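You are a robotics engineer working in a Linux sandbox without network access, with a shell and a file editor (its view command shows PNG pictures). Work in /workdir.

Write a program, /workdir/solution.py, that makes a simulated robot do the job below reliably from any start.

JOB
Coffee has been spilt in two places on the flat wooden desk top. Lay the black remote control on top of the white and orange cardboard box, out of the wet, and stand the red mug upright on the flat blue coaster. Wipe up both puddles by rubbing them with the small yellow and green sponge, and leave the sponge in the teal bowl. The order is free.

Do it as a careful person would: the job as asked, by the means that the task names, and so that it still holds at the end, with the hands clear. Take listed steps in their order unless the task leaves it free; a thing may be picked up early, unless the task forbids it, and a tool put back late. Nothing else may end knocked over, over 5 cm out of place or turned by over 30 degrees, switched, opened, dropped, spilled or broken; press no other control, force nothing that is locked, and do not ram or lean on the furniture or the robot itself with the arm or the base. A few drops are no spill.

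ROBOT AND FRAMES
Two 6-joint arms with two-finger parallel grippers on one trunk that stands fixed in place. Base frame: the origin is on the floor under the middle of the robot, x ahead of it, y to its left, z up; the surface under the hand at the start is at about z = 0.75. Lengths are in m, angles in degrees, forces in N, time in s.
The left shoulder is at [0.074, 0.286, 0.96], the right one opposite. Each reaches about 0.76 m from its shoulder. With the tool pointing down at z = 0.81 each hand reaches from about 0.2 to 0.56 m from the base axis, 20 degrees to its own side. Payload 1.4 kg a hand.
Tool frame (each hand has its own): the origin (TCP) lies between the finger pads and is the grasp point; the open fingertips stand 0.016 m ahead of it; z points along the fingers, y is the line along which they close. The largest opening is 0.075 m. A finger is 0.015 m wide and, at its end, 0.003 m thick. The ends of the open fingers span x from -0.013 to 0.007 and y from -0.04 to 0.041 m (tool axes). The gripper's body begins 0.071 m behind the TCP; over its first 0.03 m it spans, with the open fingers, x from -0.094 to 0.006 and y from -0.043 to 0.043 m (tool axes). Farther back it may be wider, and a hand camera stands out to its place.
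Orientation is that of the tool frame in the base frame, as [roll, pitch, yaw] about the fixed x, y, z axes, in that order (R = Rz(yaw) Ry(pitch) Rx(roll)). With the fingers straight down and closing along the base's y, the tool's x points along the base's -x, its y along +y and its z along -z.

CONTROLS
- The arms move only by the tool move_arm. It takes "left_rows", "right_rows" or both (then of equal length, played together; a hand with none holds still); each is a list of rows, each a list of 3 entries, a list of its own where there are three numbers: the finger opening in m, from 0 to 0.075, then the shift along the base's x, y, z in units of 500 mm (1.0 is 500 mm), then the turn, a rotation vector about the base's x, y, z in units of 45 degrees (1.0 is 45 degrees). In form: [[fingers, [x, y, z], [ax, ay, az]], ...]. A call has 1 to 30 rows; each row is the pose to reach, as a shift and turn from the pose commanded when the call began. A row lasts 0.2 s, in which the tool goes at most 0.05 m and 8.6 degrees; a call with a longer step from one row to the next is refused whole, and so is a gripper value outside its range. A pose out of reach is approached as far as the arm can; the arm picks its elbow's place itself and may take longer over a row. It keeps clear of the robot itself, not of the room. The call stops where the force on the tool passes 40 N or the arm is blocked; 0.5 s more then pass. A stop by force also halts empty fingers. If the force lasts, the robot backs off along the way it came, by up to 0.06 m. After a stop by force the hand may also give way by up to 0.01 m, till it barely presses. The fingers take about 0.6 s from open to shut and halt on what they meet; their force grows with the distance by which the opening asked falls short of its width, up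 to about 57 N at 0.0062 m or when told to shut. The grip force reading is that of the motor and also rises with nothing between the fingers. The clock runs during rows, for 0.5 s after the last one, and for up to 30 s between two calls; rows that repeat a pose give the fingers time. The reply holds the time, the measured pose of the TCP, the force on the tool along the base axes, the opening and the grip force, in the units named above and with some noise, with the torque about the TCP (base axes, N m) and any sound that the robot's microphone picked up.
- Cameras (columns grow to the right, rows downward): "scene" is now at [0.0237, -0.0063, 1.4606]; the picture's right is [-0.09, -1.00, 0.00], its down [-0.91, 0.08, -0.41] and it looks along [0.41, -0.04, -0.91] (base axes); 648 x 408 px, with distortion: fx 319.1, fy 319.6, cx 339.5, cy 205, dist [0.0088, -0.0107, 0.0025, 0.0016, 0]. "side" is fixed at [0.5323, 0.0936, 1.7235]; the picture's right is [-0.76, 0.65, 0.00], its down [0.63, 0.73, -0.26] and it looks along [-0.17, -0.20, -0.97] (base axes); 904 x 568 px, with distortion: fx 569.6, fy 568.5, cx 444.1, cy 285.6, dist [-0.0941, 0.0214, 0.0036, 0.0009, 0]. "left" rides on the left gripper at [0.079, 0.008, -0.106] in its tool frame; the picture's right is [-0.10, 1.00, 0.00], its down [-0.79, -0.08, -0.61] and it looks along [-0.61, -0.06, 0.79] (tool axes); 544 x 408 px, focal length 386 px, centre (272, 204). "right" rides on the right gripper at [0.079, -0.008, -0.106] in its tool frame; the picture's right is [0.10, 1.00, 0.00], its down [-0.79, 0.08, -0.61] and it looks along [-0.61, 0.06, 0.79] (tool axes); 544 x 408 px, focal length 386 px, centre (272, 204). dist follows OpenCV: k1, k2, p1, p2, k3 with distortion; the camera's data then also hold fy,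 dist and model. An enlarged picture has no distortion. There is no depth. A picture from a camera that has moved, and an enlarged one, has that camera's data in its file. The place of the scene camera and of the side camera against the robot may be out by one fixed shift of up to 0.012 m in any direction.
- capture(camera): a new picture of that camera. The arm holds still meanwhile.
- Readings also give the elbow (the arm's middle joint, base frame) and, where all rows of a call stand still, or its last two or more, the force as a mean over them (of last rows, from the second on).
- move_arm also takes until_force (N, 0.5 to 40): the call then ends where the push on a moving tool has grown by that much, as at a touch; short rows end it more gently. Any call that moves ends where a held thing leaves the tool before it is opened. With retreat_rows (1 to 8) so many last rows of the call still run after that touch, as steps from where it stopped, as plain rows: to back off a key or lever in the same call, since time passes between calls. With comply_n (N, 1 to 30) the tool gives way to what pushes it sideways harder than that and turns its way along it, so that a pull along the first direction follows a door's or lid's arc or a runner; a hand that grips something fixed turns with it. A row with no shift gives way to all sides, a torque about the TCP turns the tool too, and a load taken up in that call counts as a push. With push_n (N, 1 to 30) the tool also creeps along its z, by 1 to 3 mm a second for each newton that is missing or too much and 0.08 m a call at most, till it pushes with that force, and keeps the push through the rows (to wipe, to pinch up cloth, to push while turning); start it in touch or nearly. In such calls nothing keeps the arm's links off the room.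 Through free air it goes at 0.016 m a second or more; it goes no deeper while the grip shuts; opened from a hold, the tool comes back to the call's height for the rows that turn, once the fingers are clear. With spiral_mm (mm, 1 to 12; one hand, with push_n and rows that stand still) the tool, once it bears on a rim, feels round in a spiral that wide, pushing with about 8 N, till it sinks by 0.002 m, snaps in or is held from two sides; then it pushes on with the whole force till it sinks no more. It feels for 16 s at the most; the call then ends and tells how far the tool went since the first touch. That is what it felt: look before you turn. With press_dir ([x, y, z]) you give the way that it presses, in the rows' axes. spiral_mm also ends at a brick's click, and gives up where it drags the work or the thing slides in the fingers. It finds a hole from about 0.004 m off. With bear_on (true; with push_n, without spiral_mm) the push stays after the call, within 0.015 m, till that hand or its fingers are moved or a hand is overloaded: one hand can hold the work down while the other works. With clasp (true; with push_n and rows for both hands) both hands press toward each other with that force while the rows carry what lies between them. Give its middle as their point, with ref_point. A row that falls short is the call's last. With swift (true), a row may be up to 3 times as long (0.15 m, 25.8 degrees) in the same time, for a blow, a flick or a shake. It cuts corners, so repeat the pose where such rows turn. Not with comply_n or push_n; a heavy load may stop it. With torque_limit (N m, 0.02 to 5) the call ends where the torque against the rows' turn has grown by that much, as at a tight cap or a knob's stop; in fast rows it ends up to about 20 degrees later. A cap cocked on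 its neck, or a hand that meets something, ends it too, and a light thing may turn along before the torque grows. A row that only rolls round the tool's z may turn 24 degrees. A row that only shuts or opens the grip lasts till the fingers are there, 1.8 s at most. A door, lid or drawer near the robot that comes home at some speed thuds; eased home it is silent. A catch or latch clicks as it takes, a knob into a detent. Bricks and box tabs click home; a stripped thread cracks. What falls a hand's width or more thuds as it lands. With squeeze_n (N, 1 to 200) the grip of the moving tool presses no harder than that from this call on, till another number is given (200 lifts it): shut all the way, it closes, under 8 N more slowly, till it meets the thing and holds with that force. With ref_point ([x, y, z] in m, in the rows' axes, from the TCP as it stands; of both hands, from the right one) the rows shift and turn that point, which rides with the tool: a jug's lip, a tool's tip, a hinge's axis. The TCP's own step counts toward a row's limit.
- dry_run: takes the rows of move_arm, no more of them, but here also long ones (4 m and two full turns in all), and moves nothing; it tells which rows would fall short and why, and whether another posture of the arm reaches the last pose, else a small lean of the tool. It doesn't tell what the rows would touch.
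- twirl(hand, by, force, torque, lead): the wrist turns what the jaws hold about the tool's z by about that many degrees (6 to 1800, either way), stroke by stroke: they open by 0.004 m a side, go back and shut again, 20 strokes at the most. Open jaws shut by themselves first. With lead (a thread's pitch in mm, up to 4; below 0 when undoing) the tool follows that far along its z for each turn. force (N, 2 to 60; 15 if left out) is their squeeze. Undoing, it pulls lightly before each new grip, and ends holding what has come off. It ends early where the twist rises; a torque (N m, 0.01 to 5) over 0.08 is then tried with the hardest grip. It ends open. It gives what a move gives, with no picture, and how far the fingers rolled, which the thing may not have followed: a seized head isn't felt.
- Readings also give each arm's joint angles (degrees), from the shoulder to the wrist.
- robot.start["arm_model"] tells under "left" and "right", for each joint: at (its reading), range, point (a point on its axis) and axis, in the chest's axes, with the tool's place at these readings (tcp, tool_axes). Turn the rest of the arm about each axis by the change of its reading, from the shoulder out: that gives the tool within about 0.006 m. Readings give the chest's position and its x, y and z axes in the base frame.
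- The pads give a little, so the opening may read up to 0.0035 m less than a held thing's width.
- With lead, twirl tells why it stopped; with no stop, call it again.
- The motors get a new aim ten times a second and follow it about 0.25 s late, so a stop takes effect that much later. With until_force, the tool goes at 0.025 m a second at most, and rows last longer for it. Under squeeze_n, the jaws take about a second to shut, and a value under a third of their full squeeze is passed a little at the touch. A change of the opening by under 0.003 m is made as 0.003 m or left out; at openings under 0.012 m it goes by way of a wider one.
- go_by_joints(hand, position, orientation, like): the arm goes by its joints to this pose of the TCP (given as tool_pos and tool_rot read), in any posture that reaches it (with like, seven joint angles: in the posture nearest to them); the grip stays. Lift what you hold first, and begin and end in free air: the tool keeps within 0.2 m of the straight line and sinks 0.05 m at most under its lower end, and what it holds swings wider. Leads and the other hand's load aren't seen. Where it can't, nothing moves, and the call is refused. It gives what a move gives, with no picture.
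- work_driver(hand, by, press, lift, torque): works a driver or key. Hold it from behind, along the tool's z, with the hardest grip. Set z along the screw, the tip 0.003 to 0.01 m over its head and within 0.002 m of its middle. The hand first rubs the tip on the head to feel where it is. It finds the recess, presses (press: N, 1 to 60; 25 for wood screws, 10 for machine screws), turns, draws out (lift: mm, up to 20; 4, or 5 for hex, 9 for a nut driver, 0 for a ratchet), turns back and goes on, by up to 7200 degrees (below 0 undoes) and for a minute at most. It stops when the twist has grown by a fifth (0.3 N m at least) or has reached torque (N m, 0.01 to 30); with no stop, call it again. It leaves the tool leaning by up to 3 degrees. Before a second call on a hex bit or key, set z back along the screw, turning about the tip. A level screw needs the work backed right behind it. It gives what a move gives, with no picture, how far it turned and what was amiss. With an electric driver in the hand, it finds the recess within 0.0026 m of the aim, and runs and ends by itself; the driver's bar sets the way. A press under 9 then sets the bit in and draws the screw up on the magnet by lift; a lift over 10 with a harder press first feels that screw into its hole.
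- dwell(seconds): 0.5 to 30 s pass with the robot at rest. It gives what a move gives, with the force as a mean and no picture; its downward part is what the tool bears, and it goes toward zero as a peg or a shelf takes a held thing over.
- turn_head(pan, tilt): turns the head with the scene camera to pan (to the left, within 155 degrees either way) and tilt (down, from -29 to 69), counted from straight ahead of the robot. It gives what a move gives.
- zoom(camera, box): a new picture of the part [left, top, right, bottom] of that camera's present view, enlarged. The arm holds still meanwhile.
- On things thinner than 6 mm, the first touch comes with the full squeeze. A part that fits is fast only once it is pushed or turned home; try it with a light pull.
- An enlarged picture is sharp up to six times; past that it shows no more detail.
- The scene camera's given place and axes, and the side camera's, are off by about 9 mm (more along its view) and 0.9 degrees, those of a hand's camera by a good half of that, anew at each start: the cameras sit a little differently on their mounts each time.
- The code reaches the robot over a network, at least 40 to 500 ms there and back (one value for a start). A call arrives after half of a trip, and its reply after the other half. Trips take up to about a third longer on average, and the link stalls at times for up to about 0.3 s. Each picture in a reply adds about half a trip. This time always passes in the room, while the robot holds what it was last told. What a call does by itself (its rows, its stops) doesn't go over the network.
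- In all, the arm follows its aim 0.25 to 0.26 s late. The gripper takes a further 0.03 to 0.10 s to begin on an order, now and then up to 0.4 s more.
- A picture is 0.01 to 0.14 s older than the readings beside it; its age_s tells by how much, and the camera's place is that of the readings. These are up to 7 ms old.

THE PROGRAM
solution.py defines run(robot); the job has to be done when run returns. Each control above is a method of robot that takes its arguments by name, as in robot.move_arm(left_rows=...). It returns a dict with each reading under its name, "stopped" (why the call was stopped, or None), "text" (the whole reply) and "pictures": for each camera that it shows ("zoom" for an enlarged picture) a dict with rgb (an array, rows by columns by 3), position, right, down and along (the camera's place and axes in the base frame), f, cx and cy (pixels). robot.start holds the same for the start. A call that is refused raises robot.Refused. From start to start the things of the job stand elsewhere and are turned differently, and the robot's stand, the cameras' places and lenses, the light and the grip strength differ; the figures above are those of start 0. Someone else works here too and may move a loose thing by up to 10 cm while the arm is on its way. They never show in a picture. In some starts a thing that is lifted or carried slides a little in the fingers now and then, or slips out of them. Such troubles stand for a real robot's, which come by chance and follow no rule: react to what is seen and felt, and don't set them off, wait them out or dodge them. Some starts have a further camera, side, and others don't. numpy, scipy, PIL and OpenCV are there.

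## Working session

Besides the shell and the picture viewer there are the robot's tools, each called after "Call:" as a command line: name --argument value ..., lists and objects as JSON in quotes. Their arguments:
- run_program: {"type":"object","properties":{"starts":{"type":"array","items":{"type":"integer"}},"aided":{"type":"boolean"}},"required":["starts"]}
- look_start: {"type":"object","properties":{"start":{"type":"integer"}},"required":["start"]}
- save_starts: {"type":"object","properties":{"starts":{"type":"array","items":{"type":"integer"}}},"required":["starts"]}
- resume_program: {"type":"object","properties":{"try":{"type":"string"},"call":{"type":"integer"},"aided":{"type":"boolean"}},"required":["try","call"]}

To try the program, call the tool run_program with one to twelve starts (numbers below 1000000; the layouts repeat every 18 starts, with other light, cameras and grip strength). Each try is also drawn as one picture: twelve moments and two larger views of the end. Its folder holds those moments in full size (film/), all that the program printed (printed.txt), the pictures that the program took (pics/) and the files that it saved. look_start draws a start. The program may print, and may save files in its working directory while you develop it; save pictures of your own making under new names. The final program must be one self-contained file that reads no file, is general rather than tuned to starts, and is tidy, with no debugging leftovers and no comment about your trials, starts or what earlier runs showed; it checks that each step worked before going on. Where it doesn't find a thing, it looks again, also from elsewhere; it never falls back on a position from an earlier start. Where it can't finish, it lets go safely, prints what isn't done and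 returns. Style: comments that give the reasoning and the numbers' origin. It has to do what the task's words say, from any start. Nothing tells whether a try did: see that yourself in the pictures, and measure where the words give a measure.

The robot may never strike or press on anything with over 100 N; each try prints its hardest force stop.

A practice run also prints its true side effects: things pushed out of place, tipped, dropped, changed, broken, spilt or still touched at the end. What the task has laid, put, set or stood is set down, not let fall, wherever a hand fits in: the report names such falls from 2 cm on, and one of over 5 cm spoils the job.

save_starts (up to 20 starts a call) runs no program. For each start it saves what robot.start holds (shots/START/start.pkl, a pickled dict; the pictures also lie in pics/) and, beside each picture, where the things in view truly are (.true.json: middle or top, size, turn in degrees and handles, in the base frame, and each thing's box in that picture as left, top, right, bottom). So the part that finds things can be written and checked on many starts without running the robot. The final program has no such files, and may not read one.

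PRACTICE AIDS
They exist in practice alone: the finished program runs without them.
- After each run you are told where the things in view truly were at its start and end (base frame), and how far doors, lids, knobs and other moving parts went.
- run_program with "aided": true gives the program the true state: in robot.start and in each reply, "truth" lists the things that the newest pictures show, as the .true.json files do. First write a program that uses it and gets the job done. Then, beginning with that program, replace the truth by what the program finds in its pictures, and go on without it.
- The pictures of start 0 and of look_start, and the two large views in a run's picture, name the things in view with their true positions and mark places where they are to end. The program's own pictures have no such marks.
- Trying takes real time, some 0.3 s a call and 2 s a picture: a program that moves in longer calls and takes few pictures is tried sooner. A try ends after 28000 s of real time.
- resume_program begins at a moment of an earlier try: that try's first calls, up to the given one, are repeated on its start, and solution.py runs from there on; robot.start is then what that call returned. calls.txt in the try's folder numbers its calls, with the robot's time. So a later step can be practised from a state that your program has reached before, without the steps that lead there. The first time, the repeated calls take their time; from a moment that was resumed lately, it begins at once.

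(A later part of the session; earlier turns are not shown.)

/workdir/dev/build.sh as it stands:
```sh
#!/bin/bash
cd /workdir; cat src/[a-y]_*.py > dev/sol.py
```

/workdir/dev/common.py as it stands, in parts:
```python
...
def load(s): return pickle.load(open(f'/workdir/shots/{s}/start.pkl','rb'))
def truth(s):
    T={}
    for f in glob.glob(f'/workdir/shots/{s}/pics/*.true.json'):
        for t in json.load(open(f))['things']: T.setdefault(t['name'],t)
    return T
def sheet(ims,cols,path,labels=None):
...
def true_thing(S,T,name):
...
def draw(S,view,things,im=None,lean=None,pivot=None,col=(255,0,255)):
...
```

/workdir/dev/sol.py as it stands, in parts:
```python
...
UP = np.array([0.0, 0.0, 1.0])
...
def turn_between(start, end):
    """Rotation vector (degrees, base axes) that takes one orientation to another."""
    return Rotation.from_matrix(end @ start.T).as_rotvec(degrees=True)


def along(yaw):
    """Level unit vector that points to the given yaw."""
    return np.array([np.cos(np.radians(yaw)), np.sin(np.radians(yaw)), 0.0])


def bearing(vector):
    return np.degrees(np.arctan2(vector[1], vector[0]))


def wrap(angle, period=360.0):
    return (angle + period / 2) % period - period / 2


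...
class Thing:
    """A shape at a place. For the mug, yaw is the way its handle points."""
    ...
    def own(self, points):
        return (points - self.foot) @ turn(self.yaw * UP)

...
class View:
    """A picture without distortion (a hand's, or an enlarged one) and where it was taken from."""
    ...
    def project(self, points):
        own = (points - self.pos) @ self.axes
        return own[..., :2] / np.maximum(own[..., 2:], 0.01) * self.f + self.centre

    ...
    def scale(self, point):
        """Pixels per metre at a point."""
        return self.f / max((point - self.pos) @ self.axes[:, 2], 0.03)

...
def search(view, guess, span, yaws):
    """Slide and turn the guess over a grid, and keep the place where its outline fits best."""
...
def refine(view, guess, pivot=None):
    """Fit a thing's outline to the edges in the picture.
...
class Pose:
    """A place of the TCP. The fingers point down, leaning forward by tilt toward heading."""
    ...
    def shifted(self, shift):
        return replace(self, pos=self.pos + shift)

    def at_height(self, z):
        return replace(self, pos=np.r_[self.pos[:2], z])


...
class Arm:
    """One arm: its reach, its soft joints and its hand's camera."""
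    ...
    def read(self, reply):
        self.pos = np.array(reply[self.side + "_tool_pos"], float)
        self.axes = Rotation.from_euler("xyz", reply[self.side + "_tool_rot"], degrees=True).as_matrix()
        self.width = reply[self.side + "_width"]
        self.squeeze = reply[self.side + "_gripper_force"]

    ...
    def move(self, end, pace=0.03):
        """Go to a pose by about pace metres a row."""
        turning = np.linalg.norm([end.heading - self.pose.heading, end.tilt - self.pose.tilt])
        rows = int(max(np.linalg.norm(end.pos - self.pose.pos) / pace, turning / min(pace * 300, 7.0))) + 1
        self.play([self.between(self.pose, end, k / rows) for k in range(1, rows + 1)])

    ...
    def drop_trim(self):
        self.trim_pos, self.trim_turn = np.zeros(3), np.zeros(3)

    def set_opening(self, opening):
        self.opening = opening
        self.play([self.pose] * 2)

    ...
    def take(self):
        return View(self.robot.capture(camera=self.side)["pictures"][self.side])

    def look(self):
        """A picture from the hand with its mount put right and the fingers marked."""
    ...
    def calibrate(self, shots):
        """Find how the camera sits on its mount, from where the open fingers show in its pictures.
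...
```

```bash
cd /workdir; cat runs/004_start0/printed.txt | head -100; ls runs/004_start0 runs/004_start0/pics; cat solution.py | sed -n 22,200p
```

```text
right [ 0.22 -0.42  1.  ] err [ 1.2 -0.5 -2.5] [ 0.   0.4 -0.1] F [2.6, -2.7, 0.6] w 0.075 0.1  2.3 
left [0.375  0.1399 0.958 ] err [ 0.3  0.4 -1.5] [0.3 0.2 0. ] F [4.9, -2.9, 1.8] w 0.05 0.0  5.7 
left [0.3467 0.1682 0.888 ] err [ 1.4 -0.   0.8] [0.3 0.1 0.4] F [5.9, -3.2, 0.7] w 0.05 0.1  7.4 
left [0.375  0.1399 0.878 ] err [-3.9  0.3 -1.1] [ 0.   0.4 -0.2] F [-4.4, 3.4, 0.5] w 0.05 0.0  8.5 
left [0.3789 0.1397 0.8791] err [-3.7 -0.3 -0.1] [-0.1  0.1 -0.2] F [-5.2, 2.5, 0.2] w 0.05 0.0  9.3 
left [0.3789 0.1397 0.8391] err [ 0.7 -1.2  3.8] [-0.2 -0.2 -0.1] F [-0.2, 0.1, 2.4] w 0.05 0.1  10.6 
left [0.3743 0.1411 0.8342] err [ 0.4 -1.3  4.1] [-0.2 -0.2 -0.1] F [0.3, -0.3, 2.3] w 0.05 0.1  11.4 
pre [('remote control', [0.49, -0.05, 0.76], -90.0, 0), ('mug', [0.349, 0.097, 0.8], -83.0, 0), ('sponge', [0.354, -0.278, 0.766], None, None)]
left [0.3743 0.1411 0.8342] err [ 0.7 -1.4  4. ] [-0.  -0.6 -0.3] F [0.9, 0.2, 0.7] w 0.0078 57.3  13.3 
shut [('remote control', [0.49, -0.05, 0.76], -90.0, 0), ('mug', [0.349, 0.097, 0.801], -83.0, 0), ('sponge', [0.354, -0.278, 0.766], None, None)]
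left [0.375  0.1399 0.928 ] err [-10.8   7.1 -19. ] [2.  3.2 0.3] F [0.2, 0.4, -6.4] w 0.0078 56.8  15.5 
lift [('remote control', [0.49, -0.05, 0.76], -90.0, 0), ('mug', [0.336, 0.105, 0.87], -82.0, 4), ('sponge', [0.354, -0.278, 0.766], None, None)]
left [0.6405 0.1387 0.927 ] err [-12.8   2.9 -17.9] [ 1.7  3.3 -0.6] F [-14.0, 3.1, -5.3] w 0.0078 56.8  19.2 
over [('remote control', [0.49, -0.05, 0.76], -90.0, 0), ('mug', [0.619, 0.092, 0.869], -58.0, 4), ('sponge', [0.354, -0.278, 0.766], None, None)]
left [0.6405 0.1387 0.877 ] err [-11.8   2.6 -13.4] [ 1.8  3.3 -0.4] F [1.5, -0.9, -0.4] w 0.0078 57.2  21.1 
left [0.6522 0.1362 0.8854] err [-12.4   2.7 -21.2] [ 1.8  3.6 -0.4] F [-10.5, 2.1, -3.7] w 0.0078 57.2  21.8 
left [0.6529 0.136  0.8932] err [-12.    3.1 -23.4] [ 1.9  3.8 -0.4] F [1.8, -0.7, -3.7] w 0.0078 56.6  22.6 
low [('remote control', [0.49, -0.05, 0.76], -90.0, 0), ('mug', [0.632, 0.09, 0.829], -58.0, 5), ('sponge', [0.354, -0.278, 0.766], None, None)]
left [0.6529 0.136  0.8882] err [-11.5   2.7 -18.4] [ 1.8  3.6 -0.4] F [-0.3, 0.1, -1.5] w 0.0078 57.3  23.5 
left [0.6529 0.136  0.8832] err [-11.4   2.3 -15.9] [ 1.7  3.3 -0.5] F [1.9, -0.6, -0.9] w 0.0078 57.0  24.3 
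left [0.6529 0.136  0.8782] err [-11.8   2.5 -14.3] [ 1.8  3.2 -0.4] F [0.1, -0.3, -1.1] w 0.0078 57.4  25.1 
left [0.6529 0.136  0.8732] err [-12.    2.5 -13.8] [ 1.8  3.2 -0.4] F [-0.8, -0.1, -1.1] w 0.0078 57.6  25.9 
left [0.6529 0.136  0.8682] err [-11.3   2.6 -12.8] [ 1.7  3.  -0.3] F [-1.9, 0.4, 1.1] w 0.0078 56.9  26.7 
left [0.6529 0.136  0.8632] err [-8.7  1.4 -8.3] [ 1.5  2.2 -0.3] F [1.0, -1.2, 0.4] w 0.0076 56.9  27.5 
left [0.6529 0.136  0.8582] err [-5.9  1.2 -3.7] [ 1.2  1.5 -0.3] F [0.9, 0.0, -0.5] w 0.0076 56.8  28.3 
down [('remote control', [0.49, -0.05, 0.76], -90.0, 0), ('mug', [0.64, 0.088, 0.815], -58.0, 2), ('sponge', [0.354, -0.278, 0.766], None, None)]
left [0.6529 0.136  0.8582] err [-1.7 -0.9 -0.1] [ 0.5  0.2 -0.2] F [-2.1, 0.2, 0.6] w 0.0446 0.0  29.8 
open [('remote control', [0.49, -0.05, 0.76], -90.0, 0), ('mug', [0.638, 0.089, 0.814], -59.0, 0), ('sponge', [0.354, -0.278, 0.766], None, None)]
left [0.6529 0.136  0.9182] err [ -0.7  -0.8 -12.1] [ 0.6  0.8 -0.3] F [-2.6, 0.1, -3.1] w 0.0446 0.0  31.3 
away [('remote control', [0.49, -0.05, 0.76], -90.0, 0), ('mug', [0.638, 0.089, 0.814], -59.0, 0), ('sponge', [0.354, -0.278, 0.766], None, None)]
left [0.42 0.   0.92] err [-1.3 -1.4  0.4] [-0.4 -0.  -0.2] F [-7.0, 6.5, -3.0] w 0.0747 0.1  33.9 
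left [ 0.45  -0.05   0.849] err [-2.9  2.1  3. ] [ 0.   0.3 -0.1] F [-5.8, 7.4, -0.4] w 0.0747 0.0  35.4 
left [ 0.49  -0.05   0.809] err [-1.3 -1.6  7.6] [-0.1 -0.6  0.2] F [-3.2, 3.6, 1.1] w 0.0747 0.0  36.5 
left [ 0.4913 -0.0484  0.8014] err [ 0.5 -4.3 11.4] [-0.4 -1.1  0.1] F [-1.1, -0.8, 1.9] w 0.0747 0.0  37.3 
left [ 0.4895 -0.0457  0.7976] err [-0.7 -2.1  3.8] [ 0.2 -0.5  0.2] F [0.4, -2.2, 1.1] w 0.0747 0.0  38.1 
left [ 0.4895 -0.0457  0.7576] err [ 2.1 -3.6 10.6] [-0.3 -1.   0.2] F [-5.0, 3.2, 3.7] w 0.0747 0.1  39.4 
left [ 0.4895 -0.0457  0.7576] err [ 1.6  2.2 10. ] [ 0.9 -0.6  0.1] F [-1.2, 0.6, 3.0] w 0.0416 56.7  40.8 
shut [('remote control', [0.49, -0.043, 0.76], -89.0, 0), ('mug', [0.638, 0.089, 0.814], -59.0, 0), ('sponge', [0.354, -0.278, 0.766], None, None)]
left [ 0.49  -0.05   0.869] err [ -2.5   7.2 -16.9] [ 1.9  1.4 -0. ] F [-0.8, 0.7, -3.8] w 0.0416 56.5  42.8 
lift [('remote control', [0.486, -0.043, 0.843], -89.0, 2), ('mug', [0.638, 0.089, 0.814], -59.0, 0), ('sponge', [0.354, -0.278, 0.766], None, None)]
left [0.48  0.12  0.872] err [-2.5  1.  -6.2] [0.8 0.7 0.2] F [-3.5, 1.0, -2.1] w 0.0416 57.1  46.4 
over [('remote control', [0.475, 0.123, 0.859], -179.0, 2), ('mug', [0.638, 0.089, 0.814], -59.0, 0), ('sponge', [0.354, -0.278, 0.766], None, None)]
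left [0.48  0.12  0.817] err [ 2.4 -3.2 12.5] [-0.8 -1.  -0. ] F [-1.9, 0.9, 4.0] w 0.0416 56.3  48.4 
left [0.48  0.12  0.817] err [ 6.8 -4.1 12.9] [-0.8 -2.1 -0.1] F [-1.2, 0.3, 3.9] w 0.0695 0.1  49.6 
left [0.48  0.12  0.932] err [-1.1 -1.1 -8.1] [ 0.3  1.  -0.2] F [-5.4, 1.7, -2.6] w 0.0695 0.0  51.0 
left [0.25 0.42 1.  ] err [ 0.1 -2.2 -1.9] [-0.7  0.2 -0.4] F [-1.8, -0.7, -1.7] w 0.0695 0.1  55.2 
done [('remote control', [0.48, 0.119, 0.823], -179.0, 0), ('mug', [0.638, 0.089, 0.814], -59.0, 0), ('sponge', [0.354, -0.278, 0.766], None, None)]
right [ 0.3151 -0.3095  0.874 ] err [ 0.3 -2.8  2.7] [-0.2 -0.2 -0.7] F [0.7, -0.9, 1.5] w 0.075 0.1  58.1 
right [ 0.354 -0.278  0.814] err [-1.9 -0.5  1.6] [ 0.3 -0.2 -0.2] F [-1.6, -1.1, 2.5] w 0.075 0.1  59.4 
right [ 0.3559 -0.2775  0.8124] err [-4.8 -1.  -0.2] [ 0.3  0.4 -0.1] F [-3.9, 0.0, 0.5] w 0.075 0.0  60.2 
right [ 0.3588 -0.277   0.8142] err [-2.2 -0.8  0.3] [ 0.3 -0.1 -0.1] F [-2.5, -0.9, 0.6] w 0.075 0.0  61.1 
right [ 0.3588 -0.277   0.7742] err [3.4 2.6 5.4] [ 1.  -0.4 -0. ] F [-0.1, -0.2, 4.6] w 0.075 0.0  62.4 
right [ 0.3506 -0.2806  0.7686] err [1.7 4.3 3. ] [ 0.9 -0.   0. ] F [-0.2, 1.7, 2.5] w 0.075 0.0  63.2 
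right [ 0.3523 -0.2823  0.771 ] err [0.1 3.2 0.5] [ 0.5 -0.1 -0. ] F [-0.3, 1.3, 1.1] w 0.075 0.0  64.0 
right [ 0.3523 -0.2823  0.771 ] err [0.2 2.7 0.5] [ 0.5 -0.1  0.1] F [-0.6, 1.1, 0.3] w 0.045 0.0  65.5 
shut [('remote control', [0.48, 0.119, 0.823], -179.0, 0), ('mug', [0.638, 0.089, 0.814], -59.0, 0), ('sponge', [0.344, -0.278, 0.783], None, None)]
right [ 0.354 -0.278  0.824] err [-2.   0.3 -4.6] [0.3 0.4 0. ] F [0.9, -1.2, -1.3] w 0.045 0.1  66.8 
right [ 0.335 -0.145  0.814] err [-4.9 -0.6 -1.7] [-0.1  0.2  0.3] F [-4.7, -3.2, 0.7] w 0.045 0.0  68.5 
over [('remote control', [0.48, 0.119, 0.823], -179.0, 0), ('mug', [0.638, 0.089, 0.814], -59.0, 0), ('sponge', [0.314, -0.245, 0.766], None, None)]
right [ 0.335 -0.145  0.774] err [1.2 2.1 2.2] [ 0.3 -0.4  0.1] F [-0.2, 0.4, 1.9] w 0.045 0.0  70.2 
right [ 0.335 -0.145  0.764] err [2.2 2.7 3.7] [ 0.3 -0.5  0.1] F [0.3, -0.2, 2.7] w 0.045 0.0  71.2 
right [ 0.335 -0.145  0.754] err [ 2.5  2.7 12.9] [ 0.7 -0.3  0.1] F [-6.5, -2.9, 15.0] w 0.0448 0.0  72.2 
down [('remote control', [0.48, 0.119, 0.823], -179.0, 0), ('mug', [0.638, 0.089, 0.814], -59.0, 0), ('sponge', [0.314, -0.245, 0.766], None, None)]
right [ 0.335 -0.065  0.754] err [ -1. -65.  17.] [-15.3  -0.8  -1. ] F [-5.9, -16.2, 22.7] w 0.0437 0.0  74.2 
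right [ 0.335 -0.065  0.854] err [-1.5 -5.9 -6.2] [-1.2  0.3  0.2] F [0.3, -0.2, -3.5] w 0.045 0.1  75.7 
right [ 0.3 -0.3  0.9] err [ 0.1  0.  -1.7] [-0.3  0.5 -0.2] F [0.5, 0.9, -1.8] w 0.045 0.1  78.3 
wiped [('remote control', [0.48, 0.119, 0.823], -179.0, 0), ('mug', [0.638, 0.089, 0.814], -59.0, 0), ('sponge', [0.314, -0.245, 0.766], None, None)]
runs/004_start0:
calls.txt
film
film.png
log.pkl
pics
printed.txt
solution.py

runs/004_start0/pics:
000_left.json
000_left.png
000_right.json
000_right.png
000_scene.json
000_scene.png
000_side.json
000_side.png
005_left.json
005_left.png
007_left.json
007_left.png
010_left.json
010_left.png
014_left.json
014_left.png
015_zoom.json
015_zoom.png
017_zoom.json
017_zoom.png
018_left.json
018_left.png
020_zoom.json
020_zoom.png
021_left.json
021_left.png
024_zoom.json
024_zoom.png
025_left.json
025_left.png
029_zoom.json
029_zoom.png
038_zoom.json
038_zoom.png
041_zoom.json
041_zoom.png
043_zoom.json
043_zoom.png
045_left.json
045_left.png
048_left.json
048_left.png
052_left.json
052_left.png
056_zoom.json
056_zoom.png
057_left.json
057_left.png
059_zoom.json
059_zoom.png
060_left.json
060_left.png
063_left.json
063_left.png
064_zoom.json
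064_zoom.png
070_zoom.json
070_zoom.png
072_right.json
072_right.png
077_right.json
077_right.png
081_right.json
081_right.png
084_zoom.json
084_zoom.png
085_right.json
085_right.png
087_right.json
087_right.png
089_zoom.json
089_zoom.png
094_zoom.json
094_zoom.png
095_right.json
095_right.png
097_right.json
097_right.png
099_right.json
099_right.png
102_zoom.json
102_zoom.png
    def zoom(s,box,tag='',cam='scene'):
        r=s.robot.zoom(camera=cam,box=box); s.log.append((tag,s.last,r)); return r
    def save(s): pickle.dump(s.log,open('log.pkl','wb'))
def run(robot):
    s=P(robot); A=np.array
    def fix(side,p,n=2):
        for i in range(n):
            e=A(p)-s.meas(side)[0]
            if np.linalg.norm(e)<0.002: break
            s.go(side,s.cmd[side][0]+e)
    def look(tag,box=[210,110,490,290]):
        r=s.zoom(box,tag)
        print(tag,[(t['name'],t['centre'],t.get('yaw'),t.get('tilt')) for t in r['truth'] if t['name'] in('mug','remote control','sponge')])
    up=A([0,0,1.])
    s.go('right',[0.22,-0.42,1.0],tool_rot(-30))
    robot.turn_head(pan=0,tilt=58)
    def frame(h): h=np.radians(h); return A([np.cos(h),np.sin(h),0]),A([-np.sin(h),np.cos(h),0])
    e,n=frame(-45); g=A([0.3467,0.1159,0.838])+0.037*n+0.003*e
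    s.go('left',g+0.12*up,tool_rot(-45,20),w=0.05); s.snap('left')
    R=tool_rot(-45,50)
    s.go('left',g+0.05*up-0.04*e,R); s.snap('left')
    s.go('left',g+0.04*up,R); fix('left',g+0.04*up); s.snap('left')
    s.go('left',s.cmd['left'][0]-0.04*up,step=0.015); fix('left',g); s.snap('left'); look('pre')
    s.go('left',w=0.0,hold=2); look('shut'); s.snap('left')
    s.go('left',g+0.09*up,step=0.015); look('lift'); s.snap('left')
    e,n=frame(-20); R=tool_rot(-20,50); g=A([0.625,0.105,0.852])+0.037*n+0.003*e
    s.go('left',g+0.075*up,R,step=0.02); look('over'); s.snap('left')
    s.go('left',g+0.025*up,step=0.01); fix('left',g+0.02*up); look('low')
    for k in range(7): s.go('left',s.cmd['left'][0]-0.005*up)
    look('down')
    s.go('left',w=0.045,hold=2); look('open')
    s.go('left',s.cmd['left'][0]+0.06*up,step=0.015); look('away')
    s.go('left',[0.42,0.0,0.92],tool_rot(0,25),w=0.075); s.snap('left')
    g=A([0.49,-0.05,0.769])
    s.go('left',g+0.08*up-A([0.04,0,0])); s.snap('left')
    s.go('left',g+0.04*up); fix('left',g+0.04*up); s.snap('left')
    s.go('left',s.cmd['left'][0]-0.04*up,step=0.015); fix('left',g)
    s.go('left',w=0.0,hold=2); look('shut'); s.snap('left')
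    s.go('left',g+0.1*up,step=0.02); look('lift'); s.snap('left')
    g=A([0.48,0.12,0.832])
    s.go('left',g+0.04*up,tool_rot(-90,25)); s.snap('left'); look('over')
    s.go('left',g-0.015*up,step=0.01); s.go('left',w=0.07,hold=1)
    s.go('left',g+0.1*up); s.go('left',[0.25,0.42,1.0],tool_rot(30)); look('done')
    g=A([0.354,-0.278,0.774]); e,n=frame(39); R=tool_rot(39,25)
    s.go('right',g+0.1*up-0.05*e,R); s.snap('right')
    s.go('right',g+0.04*up); fix('right',g+0.04*up); s.snap('right')
    s.go('right',s.cmd['right'][0]-0.04*up,step=0.015); fix('right',g); s.snap('right')
    s.go('right',w=0.045,hold=2); look('shut',[380,180,500,290]); s.snap('right')
    s.go('right',g+0.05*up); s.snap('right')
    g=A([0.335,-0.105,0.774]); R=tool_rot(30,25)
    s.go('right',g+0.04*up+A([0.0,-0.04,0]),R); look('over',[330,180,450,290])
    for z in (0.0,-0.01,-0.02): s.go('right',g+z*up+A([0,-0.04,0]),step=0.01)
    look('down',[330,180,450,290]); s.snap('right')
    s.go('right',g-0.02*up+A([0,0.04,0]),step=0.015);  s.snap('right')
    s.go('right',g+0.08*up+A([0,0.04,0])); s.snap('right')
    s.go('right',[0.3,-0.3,0.9]); look('wiped',[330,180,450,290])
    s.save()
```

View /workdir/start0/pics/000_scene.png

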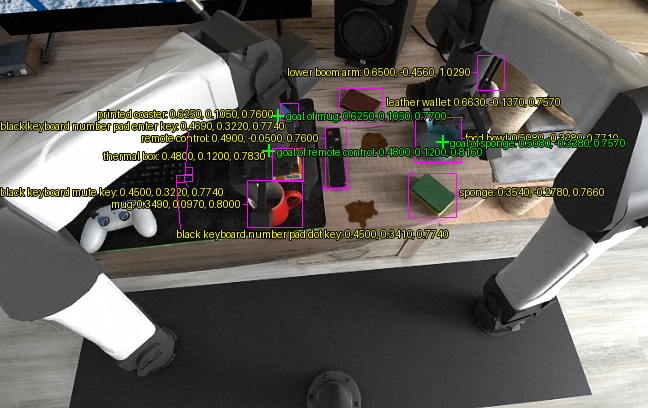

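View /workdir/runs/004_start0/film.png

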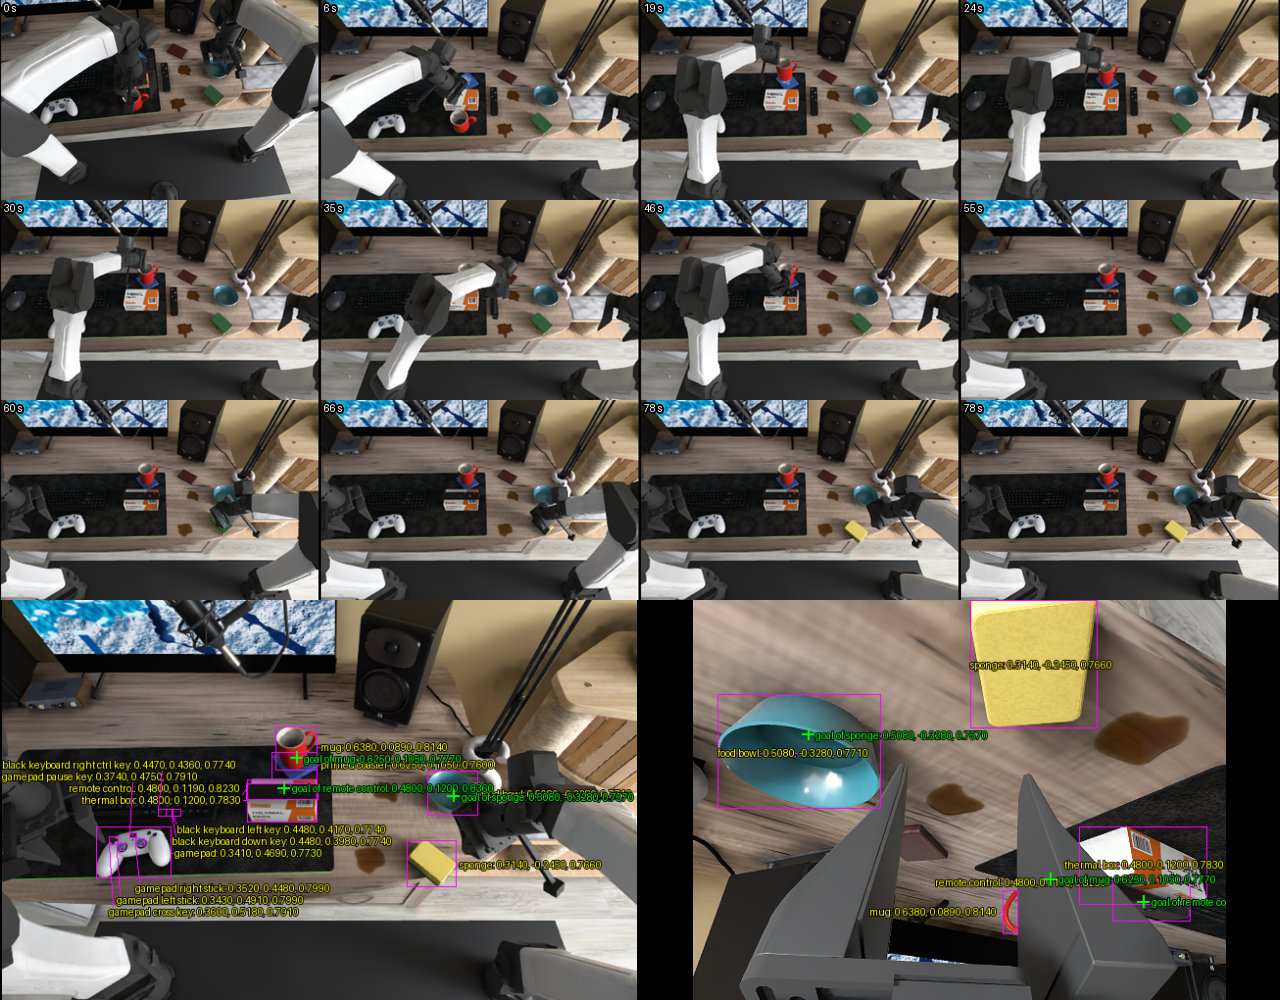

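```bash
cd /workdir; cat dev/t2.py; cat runs/004_start0/calls.txt | head -30; python3 -c "
import pickle
L=pickle.load(open('runs/004_start0/log.pkl','rb'))
for i,(tag,last,r) in enumerate(L): print(i,tag,list(r['pictures']),last['left_tool_pos'],last['right_tool_pos'])
print(L[0][2].keys()); print(L[0][2]['truth'][:3])
"
```

```text
from common import *; import sol as S, time, types, kin
d=load(0); rob=types.SimpleNamespace(start=d)
for side in ('left','right'):
    a=S.Arm(rob,side); k=kin.Kin(d,side)
    for p,h,t in [((.45,.1*a.outward,.85),-60,30),((.35,.2*a.outward,.8),70,20),((.6,.2*a.outward,.85),0,50)]:
        P=S.Pose(np.array(p),h,t); q,e=k.ik(P.pos,P.axes); m,b=a.posture(P); print(q,round(e,2),round(m,1),b[1:,:3].ravel(),k.fk(q)[2][3])
for s in range(6):
    d=load(s); rob=types.SimpleNamespace(start=d)
    for side in ('left','right'):
        a=S.Arm(rob,side); t=time.time(); sc=a.calibrate([(S.View(d['pictures'][side]),a.pos,a.axes)]); print(s,side,round(sc,2),a.mount[:3]*1000,a.mount[3:],round(time.time()-t,1))
d=load(0)
for name,A,B in [('front right',(566,259),(412,72)),('front left',(112,300),(853,358))]:
    c1,d1=ray(d['pictures']['scene'],[A]); c2,d2=ray(d['pictures']['side'],[B])
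    for z in (.8,.85,.9): print(name,z,c1+d1[0]*(z-c1[2])/d1[0,2],c2+d2[0]*(z-c2[2])/d2[0,2])
1 2.3 s move_arm
2 3.5 s turn_head
3 5.7 s move_arm
4 5.8 s capture
5 7.4 s move_arm
6 7.5 s capture
7 8.5 s move_arm
8 9.3 s move_arm
9 9.4 s capture
10 10.6 s move_arm
11 11.4 s move_arm
12 11.5 s capture
13 11.7 s zoom
14 13.3 s move_arm
15 13.4 s zoom
16 13.5 s capture
17 15.5 s move_arm
18 15.6 s zoom
19 15.8 s capture
20 19.2 s move_arm
21 19.3 s zoom
22 19.4 s capture
23 21.1 s move_arm
24 21.8 s move_arm
25 22.6 s move_arm
26 22.7 s zoom
27 23.5 s move_arm
28 24.3 s move_arm
29 25.1 s move_arm
30 25.9 s move_arm
0  ['left'] [0.3753, 0.1403, 0.9565] [0.221, -0.4207, 0.9977]
1  ['left'] [0.3481, 0.1682, 0.8888] [0.221, -0.4206, 0.9977]
2  ['left'] [0.3752, 0.1394, 0.879] [0.221, -0.4207, 0.9977]
3  ['left'] [0.3747, 0.1398, 0.8383] [0.221, -0.4207, 0.9978]
4 pre ['zoom'] [0.3747, 0.1398, 0.8383] [0.221, -0.4207, 0.9978]
5 shut ['zoom'] [0.375, 0.1397, 0.8382] [0.221, -0.4207, 0.9978]
6  ['left'] [0.375, 0.1397, 0.8382] [0.221, -0.4207, 0.9978]
7 lift ['zoom'] [0.3642, 0.147, 0.909] [0.221, -0.4207, 0.9978]
8  ['left'] [0.3642, 0.147, 0.909] [0.221, -0.4207, 0.9978]
9 over ['zoom'] [0.6277, 0.1416, 0.9091] [0.2209, -0.4207, 0.9979]
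10  ['left'] [0.6277, 0.1416, 0.9091] [0.2209, -0.4207, 0.9979]
11 low ['zoom'] [0.6409, 0.1391, 0.8698] [0.221, -0.4206, 0.9979]
12 down ['zoom'] [0.647, 0.1372, 0.8545] [0.221, -0.4206, 0.998]
13 open ['zoom'] [0.6512, 0.1351, 0.8581] [0.2209, -0.4206, 0.998]
14 away ['zoom'] [0.6522, 0.1352, 0.9061] [0.221, -0.4206, 0.998]
15  ['left'] [0.4187, -0.0014, 0.9204] [0.2205, -0.4205, 0.9982]
16  ['left'] [0.4471, -0.0479, 0.852] [0.2205, -0.4205, 0.9982]
17  ['left'] [0.4888, -0.0478, 0.8014] [0.2205, -0.4205, 0.9982]
18 shut ['zoom'] [0.4911, -0.0435, 0.7676] [0.2205, -0.4205, 0.9982]
19  ['left'] [0.4911, -0.0435, 0.7676] [0.2205, -0.4205, 0.9982]
20 lift ['zoom'] [0.4875, -0.0428, 0.8521] [0.2205, -0.4205, 0.9983]
21  ['left'] [0.4875, -0.0428, 0.8521] [0.2205, -0.4205, 0.9983]
22  ['left'] [0.4775, 0.121, 0.8658] [0.2206, -0.4204, 0.9983]
23 over ['zoom'] [0.4775, 0.121, 0.8658] [0.2206, -0.4204, 0.9983]
24 done ['zoom'] [0.2501, 0.4178, 0.9981] [0.2205, -0.4204, 0.9984]
25  ['right'] [0.2502, 0.418, 0.9982] [0.3154, -0.3123, 0.8767]
26  ['right'] [0.2503, 0.418, 0.9983] [0.3566, -0.2778, 0.8145]
27  ['right'] [0.2503, 0.4181, 0.9984] [0.3524, -0.2791, 0.7715]
28 shut ['zoom'] [0.2504, 0.4182, 0.9985] [0.3525, -0.2796, 0.7715]
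29  ['right'] [0.2504, 0.4182, 0.9985] [0.3525, -0.2796, 0.7715]
30  ['right'] [0.2504, 0.4182, 0.9985] [0.352, -0.2777, 0.8194]
31 over ['zoom'] [0.2504, 0.4182, 0.9986] [0.3301, -0.1456, 0.8123]
32 down ['zoom'] [0.2505, 0.4185, 0.9985] [0.3375, -0.1423, 0.7669]
33  ['right'] [0.2505, 0.4185, 0.9985] [0.3375, -0.1423, 0.7669]
34  ['right'] [0.2505, 0.4184, 0.9986] [0.334, -0.13, 0.771]
35  ['right'] [0.2506, 0.4184, 0.9986] [0.3335, -0.0709, 0.8478]
36 wiped ['zoom'] [0.2506, 0.4184, 0.9987] [0.3001, -0.3, 0.8983]
dict_keys(['stopped', 'text', 'taken', 'truth', 'pictures'])
[{'name': 'remote control', 'centre': [0.49, -0.05, 0.76], 'size': [0.042, 0.18, 0.02], 'yaw': -90.0, 'tilt': 0, 'foot_top_z': [0.75, 0.77]}, {'name': 'thermal box', 'centre': [0.48, 0.12, 0.783], 'size': [0.17, 0.095, 0.06], 'yaw': -90.0, 'tilt': 0, 'foot_top_z': [0.753, 0.813]}, {'name': 'mug', 'centre': [0.349, 0.097, 0.8], 'size': [0.116, 0.078, 0.095], 'yaw': -83.0, 'tilt': 0, 'foot_top_z': [0.753, 0.848], 'handles': [[0.355, 0.044, 0.808]]}]
```

```bash
cd /workdir; bash dev/build.sh; cat > dev/t3.py <<'E'
from common import *; import sol as S, time, types
d=load(0); T=truth(0); rob=types.SimpleNamespace(start=d)
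L=pickle.load(open('/workdir/runs/004_start0/log.pkl','rb'))
arms={s:S.Arm(rob,s) for s in('left','right')}
for s,a in arms.items():
    shots=[]
    for tag,last,r in L:
        if s in r['pictures'] and last[s+'_width']>0.074:
            a.read(last); shots.append((S.View(r['pictures'][s]),a.pos,a.axes))
    print(s,len(shots),a.calibrate(shots[:2]),a.mount)
ims=[]
for i,name in [(0,'mug'),(1,'mug'),(2,'mug'),(15,'remote'),(16,'remote'),(17,'remote'),(25,'sponge'),(26,'sponge'),(27,'sponge')]:
    tag,last,r=L[i]; s=list(r['pictures'])[0]; a=arms[s]; a.read(last)
    a.robot=types.SimpleNamespace(capture=lambda camera:r)
    v=a.look(); t=true_thing(S,T,name)
    t0=time.time()
    g=S.search(v,t,0.02,[t.yaw-5,t.yaw,t.yaw+5] if name!='mug' else [t.yaw])
    f,lean=S.refine(v,g,a.pos)
    print(i,name,'search',(g.foot-t.foot)*1000,'fit',(f.foot-t.foot)*1000,round(f.yaw-t.yaw,1),lean,round(f.support,2),round(time.time()-t0,2))
    im=draw(S,v,[t],col=(0,255,255)); im=draw(S,v,[f],im,lean,a.pos); ims.append(im)
sheet(ims,3,'/workdir/dev/a.png')
E
cd dev; python3 t3.py
```

```text
left 3 0.8284668 [-0.002  -0.0026 -0.0095  0.1813 -0.1933 -0.0685]
right 3 0.7529564 [-0.0026 -0.0017 -0.0026  0.1864  0.0528  0.0744]
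0 mug search [  0. -12.   0.] fit [  0. -12.   0.] 0.0 [0. 0. 0.] 0.0 0.02
1 mug search [0. 0. 0.] fit [-4.0167  3.1679  0.6005] 2.5 [-1.7418 -1.1525  0.    ] 0.57 0.08
2 mug search [ 4. -4.  0.] fit [-3.8139  1.3823 -0.7049] 0.5 [-0.3493 -1.7915  0.    ] 0.52 0.07
15 remote search [-8.  8.  0.] fit [-2.4875  4.4629 -0.6441] -2.2 [-0.2395 -0.7964  0.    ] 0.59 0.06
16 remote search [0. 0. 0.] fit [18.3522 -0.2365 -3.551 ] -2.3 [-0.5681 -2.6057  0.    ] 0.81 0.06
17 remote search [4. 4. 0.] fit [16.6899  1.3053 -5.825 ] -1.6 [-0.5885 -0.4849  0.    ] 0.96 0.04
25 sponge search [0. 4. 0.] fit [-0.3059 -2.2517  8.492 ] -0.5 [-1.3971 -1.5991  0.    ] 0.91 0.05
26 sponge search [12. 12.  0.] fit [18.5278 14.382   2.9267] -1.1 [ 4.6051 -7.1885  0.    ] 0.63 0.1
27 sponge search [-20.  16.   0.] fit [-21.2307  21.4473   1.078 ] -4.2 [-1.9741  0.2122  0.    ] 0.5 0.07
```

View /workdir/dev/a.png

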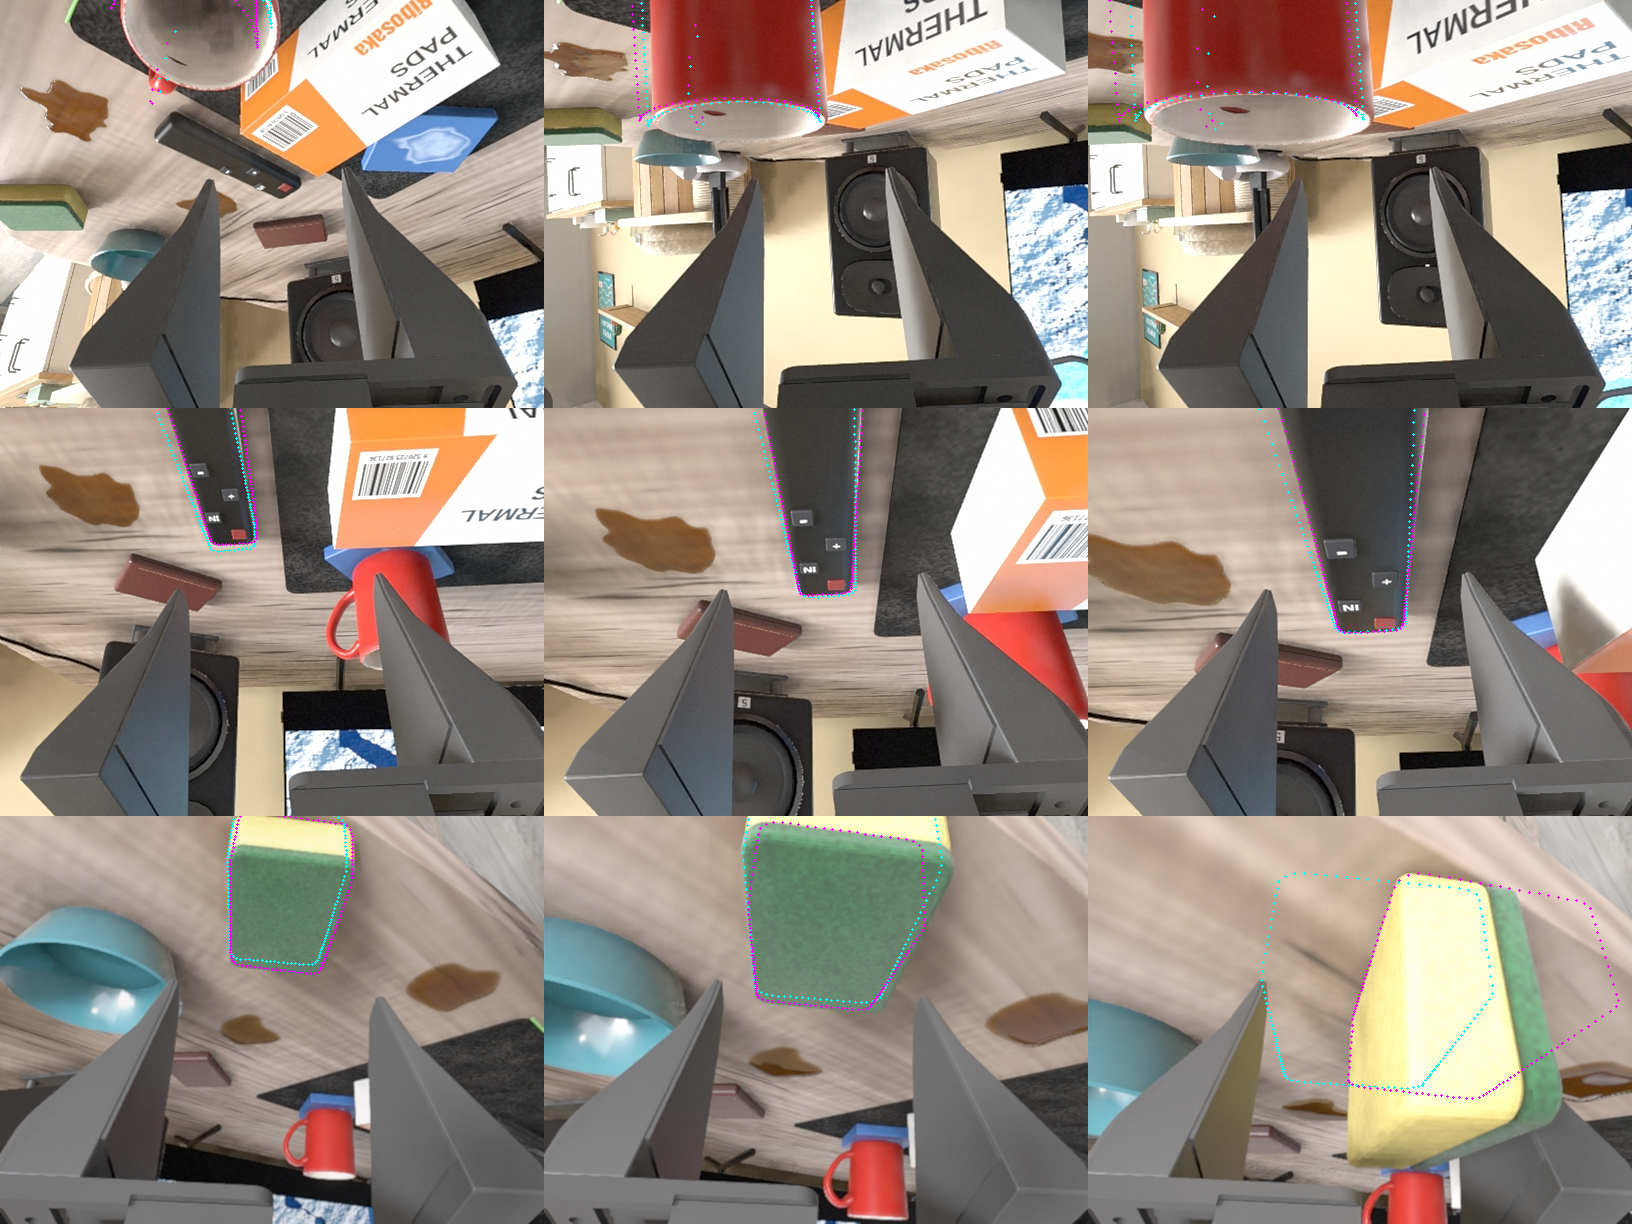

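```bash
cd /workdir/dev; python3 -c "
from common import *
for s in range(0,18,3):
    T=truth(s)
    for k in ('sponge','mug','remote control','food bowl','printed coaster','thermal box'):
        if k in T and (s==0 or k=='sponge'): print(s,{a:b for a,b in T[k].items() if a!='box'})
    if 'sponge' in T:
        k=np.array(T['sponge']['corners']); print(np.linalg.norm(np.diff(k,axis=0),axis=1))
"; cat ../shots/0/pics/*right.json
```

```text
0 {'name': 'sponge', 'centre': [0.354, -0.278, 0.766], 'corners': [[0.408, -0.273, 0.753], [0.37, -0.227, 0.753], [0.3, -0.283, 0.779], [0.338, -0.329, 0.753]], 'top_z': 0.782}
0 {'name': 'mug', 'centre': [0.349, 0.097, 0.8], 'size': [0.116, 0.078, 0.095], 'yaw': -83.0, 'tilt': 0, 'foot_top_z': [0.753, 0.848], 'handles': [[0.355, 0.044, 0.808]]}
0 {'name': 'remote control', 'centre': [0.49, -0.05, 0.76], 'size': [0.042, 0.18, 0.02], 'yaw': -90.0, 'tilt': 0, 'foot_top_z': [0.75, 0.77]}
0 {'name': 'food bowl', 'centre': [0.508, -0.328, 0.771], 'size': [0.132, 0.129, 0.041], 'yaw': -167.0, 'tilt': 0, 'foot_top_z': [0.75, 0.791]}
0 {'name': 'printed coaster', 'centre': [0.625, 0.105, 0.76], 'size': [0.11, 0.09, 0.014], 'yaw': 37.0, 'tilt': 0, 'foot_top_z': [0.753, 0.767]}
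0 {'name': 'thermal box', 'centre': [0.48, 0.12, 0.783], 'size': [0.17, 0.095, 0.06], 'yaw': -90.0, 'tilt': 0, 'foot_top_z': [0.753, 0.813]}
[0.0597 0.0933 0.0651]
3 {'name': 'sponge', 'centre': [0.361, -0.19, 0.766], 'corners': [[0.412, -0.207, 0.753], [0.396, -0.15, 0.753], [0.31, -0.173, 0.767], [0.325, -0.231, 0.753]], 'top_z': 0.782}
[0.0592 0.0901 0.0615]
6 {'name': 'sponge', 'centre': [0.34, -0.21, 0.766], 'corners': [[0.37, -0.255, 0.753], [0.37, -0.165, 0.753], [0.31, -0.165, 0.753], [0.31, -0.255, 0.779]], 'top_z': 0.782}
[0.09   0.06   0.0937]
9 {'name': 'sponge', 'centre': [0.406, -0.198, 0.766], 'corners': [[0.44, -0.24, 0.767], [0.432, -0.151, 0.779], [0.372, -0.156, 0.767], [0.38, -0.245, 0.753]], 'top_z': 0.782}
[0.0902 0.0614 0.0904]
12 {'name': 'sponge', 'centre': [0.362, -0.213, 0.766], 'corners': [[0.409, -0.187, 0.753], [0.32, -0.179, 0.767], [0.315, -0.239, 0.753], [0.404, -0.247, 0.753]], 'top_z': 0.782}
[0.0904 0.0618 0.0894]
15 {'name': 'sponge', 'centre': [0.39, -0.16, 0.766], 'corners': [[0.42, -0.205, 0.753], [0.42, -0.115, 0.753], [0.36, -0.115, 0.753], [0.36, -0.205, 0.779]], 'top_z': 0.782}
[0.09   0.06   0.0937]
{"position": [0.2645, -0.243, 1.0896], "right": [-0.0966, 0.9953, 0.0068], "down": [0.7862, 0.0721, 0.6137], "along": [0.6104, 0.0646, -0.7895], "f": 385.5, "cx": 272.0, "cy": 204.0, "age_s": 0.106}
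```

View /workdir/runs/004_start0/pics/077_right.png

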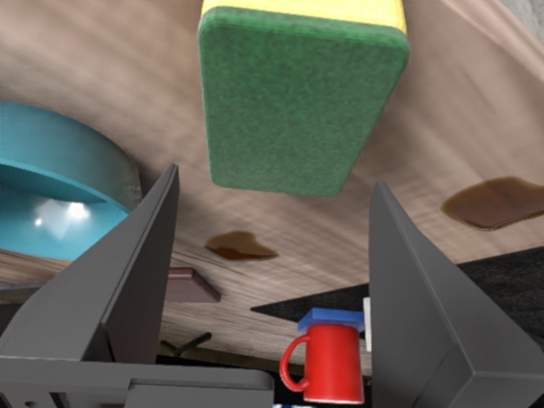

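```bash
cd /workdir; sed -i 's/^SPONGE = .*/SPONGE = Shape("foam", 0.096, 0.066, 0.032, 0.006)/; s/^SPONGE_ON_EDGE = .*/SPONGE_ON_EDGE = Shape("foam", 0.096, 0.032, 0.066, 0.004)/' src/b_vision.py
cat > dev/rec.py <<'E'


# ---- development only
import pickle
class Rec:
    def __init__(s,robot): s._r=robot; s.start=robot.start; s.Refused=robot.Refused; s.log=[('start',{},robot.start)]
    def __getattr__(s,name):
        f=getattr(s._r,name)
        def call(**kw):
            r=f(**kw); s.log.append((name,kw,r)); return r
        return call
    def note(s,*a): s.log.append(('note',{},a))
    def save(s): pickle.dump(s.log,open('log.pkl','wb'))
def true_thing(T,name):
    key={'mug':'mug','coaster':'printed coaster','box':'thermal box','remote':'remote control','bowl':'food bowl','sponge':'sponge'}[name]
    t=[t for t in T if t['name']==key][0]; c=np.array(t['centre'],float); shape=globals()[name.upper()]
    if name=='sponge':
        k=np.array(t['corners'])[:,:2]; e=[k[1]-k[0],k[2]-k[1]]; e=max(e,key=np.linalg.norm)
        return Thing(shape,np.r_[c[:2],c[2]-0.016],bearing(e))
    yaw=t['yaw']+(90 if name=='remote' else 0); c[2]=t['foot_top_z'][0]
    if name=='mug': c=c-0.019*along(yaw)
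    return Thing(shape,c,yaw)
def mm(v): return np.round(np.array(v)*1000,1)
E
cat > dev/expA.py <<'E'
def run(robot):
    robot=Rec(robot)
    try: exp(robot)
    finally: robot.save()
def exp(robot):
    A=np.array
    L,R=Arm(robot,'left'),Arm(robot,'right')
    for a in (L,R):
        shots=[(View(robot.start['pictures'][a.side]),a.pos,a.axes)]
        a.move(Pose(A([0.24,0.43*a.outward,1.0]),30*a.outward,0.0),0.045)
        shots.append((a.take(),a.pos,a.axes)); print(a.side,round(a.calibrate(shots),2),mm(a.mount[:3]))
    robot.turn_head(pan=0,tilt=58)
    r=robot.capture(camera='scene'); T=r['truth']; sc=View(r['pictures']['scene'])
    def zoom(p,half,tag):
        c=sc.project(A(p)); h=half*sc.scale(A(p)); robot.note(tag)
        return robot.zoom(camera='scene',box=[int(c[0]-h*1.58),int(c[1]-h),int(c[0]+h*1.58),int(c[1]+h)])
    zoom([0.47,-0.02,0.76],0.26,'all')
    for n in ('mug','coaster','box','remote','bowl','sponge'):
        t=true_thing(T,n); zoom(t.foot+t.shape.height/2*UP,0.10 if n in('box','remote') else 0.085,n)
    wal=A([t for t in T if t['name']=='leather wallet'][0]['centre']); off=np.r_[(wal-[.663,-.137,0])[:2],0]
    sp=true_thing(T,'sponge')
    h=bearing(sp.foot-R.base); h=h+wrap(sp.yaw-h,180)
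    def err(tag): print(tag,'z',round(R.pos[2],4),'err',mm(R.pos-R.pose.pos),'trim',mm(R.trim_pos),np.round(turn_between(R.pose.axes,R.axes),1),R.width,R.squeeze,robot.log[-1][2].get('right_force'))
    g=Pose(sp.foot+0.026*UP,h,20.0)
    R.move(g.shifted(0.10*UP-0.04*along(h)),0.04)
    est=sp
    for dz in (0.055,0.035,0.027):
        R.move(g.shifted(dz*UP),0.015); err('at')
        v=R.look(); est,lean=refine(v,search(v,est,0.012,[est.yaw]),R.pos)
        print(' seen',mm(est.foot-sp.foot),round(est.yaw-sp.yaw,1),lean.round(1),round(est.support,2),'lateral',mm(est.own(R.pos)))
        h=h+wrap(est.yaw-h,180); g=Pose(est.foot+0.026*UP,h,20.0); est=replace(est,foot=np.r_[est.foot[:2],0.75])
        R.trim_pos=R.trim_pos+(R.pose.pos-R.pos)
    for dz in (0.018,0.009,0.0):
        R.move(g.shifted(dz*UP),0.01); err('down'); print('  lateral',mm(est.own(R.pos)))
        R.trim_pos=R.trim_pos+(R.pose.pos-R.pos)*(1,1,0.5)
    R.look()
    for w in (0.055,0.045,0.035):
        R.set_opening(w); err('shut'); R.look()
    z0=R.pos[2]
    R.move(g.shifted(0.05*UP),0.02); err('lift'); R.look(); R.drop_trim()
    p=A([0.335,-0.105,0])+off; q=A([0.52,-0.15,0])+off
    hh=bearing(p-R.base); e=along(hh); n=np.cross(UP,e)
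    def away(tag):
        R.move(R.pose.at_height(0.83),0.02); R.look(); R.move(Pose(A([0.3,-0.33,0.88]),0,20),0.04); zoom((p+q)/2+0.75*UP,0.14,tag)
    away('before')
    for dz,d in ((0.0,e),(-0.005,e),(-0.005,n)):
        R.move(Pose(p+0.83*UP-0.03*d,hh,20),0.04)
        R.move(R.pose.at_height(z0+0.012),0.02); err('over'); R.trim_pos=R.trim_pos+(R.pose.pos-R.pos)
        R.move(R.pose.at_height(z0+dz),0.01); err('press'); R.look()
        R.move(R.pose.shifted(0.06*d),0.015); err('fwd'); R.look()
        R.move(R.pose.shifted(-0.06*d),0.015); err('back'); R.drop_trim()
        away('after')
E
bash dev/build.sh; cat dev/sol.py dev/rec.py dev/expA.py > solution.py
```

```text
(no output)
```

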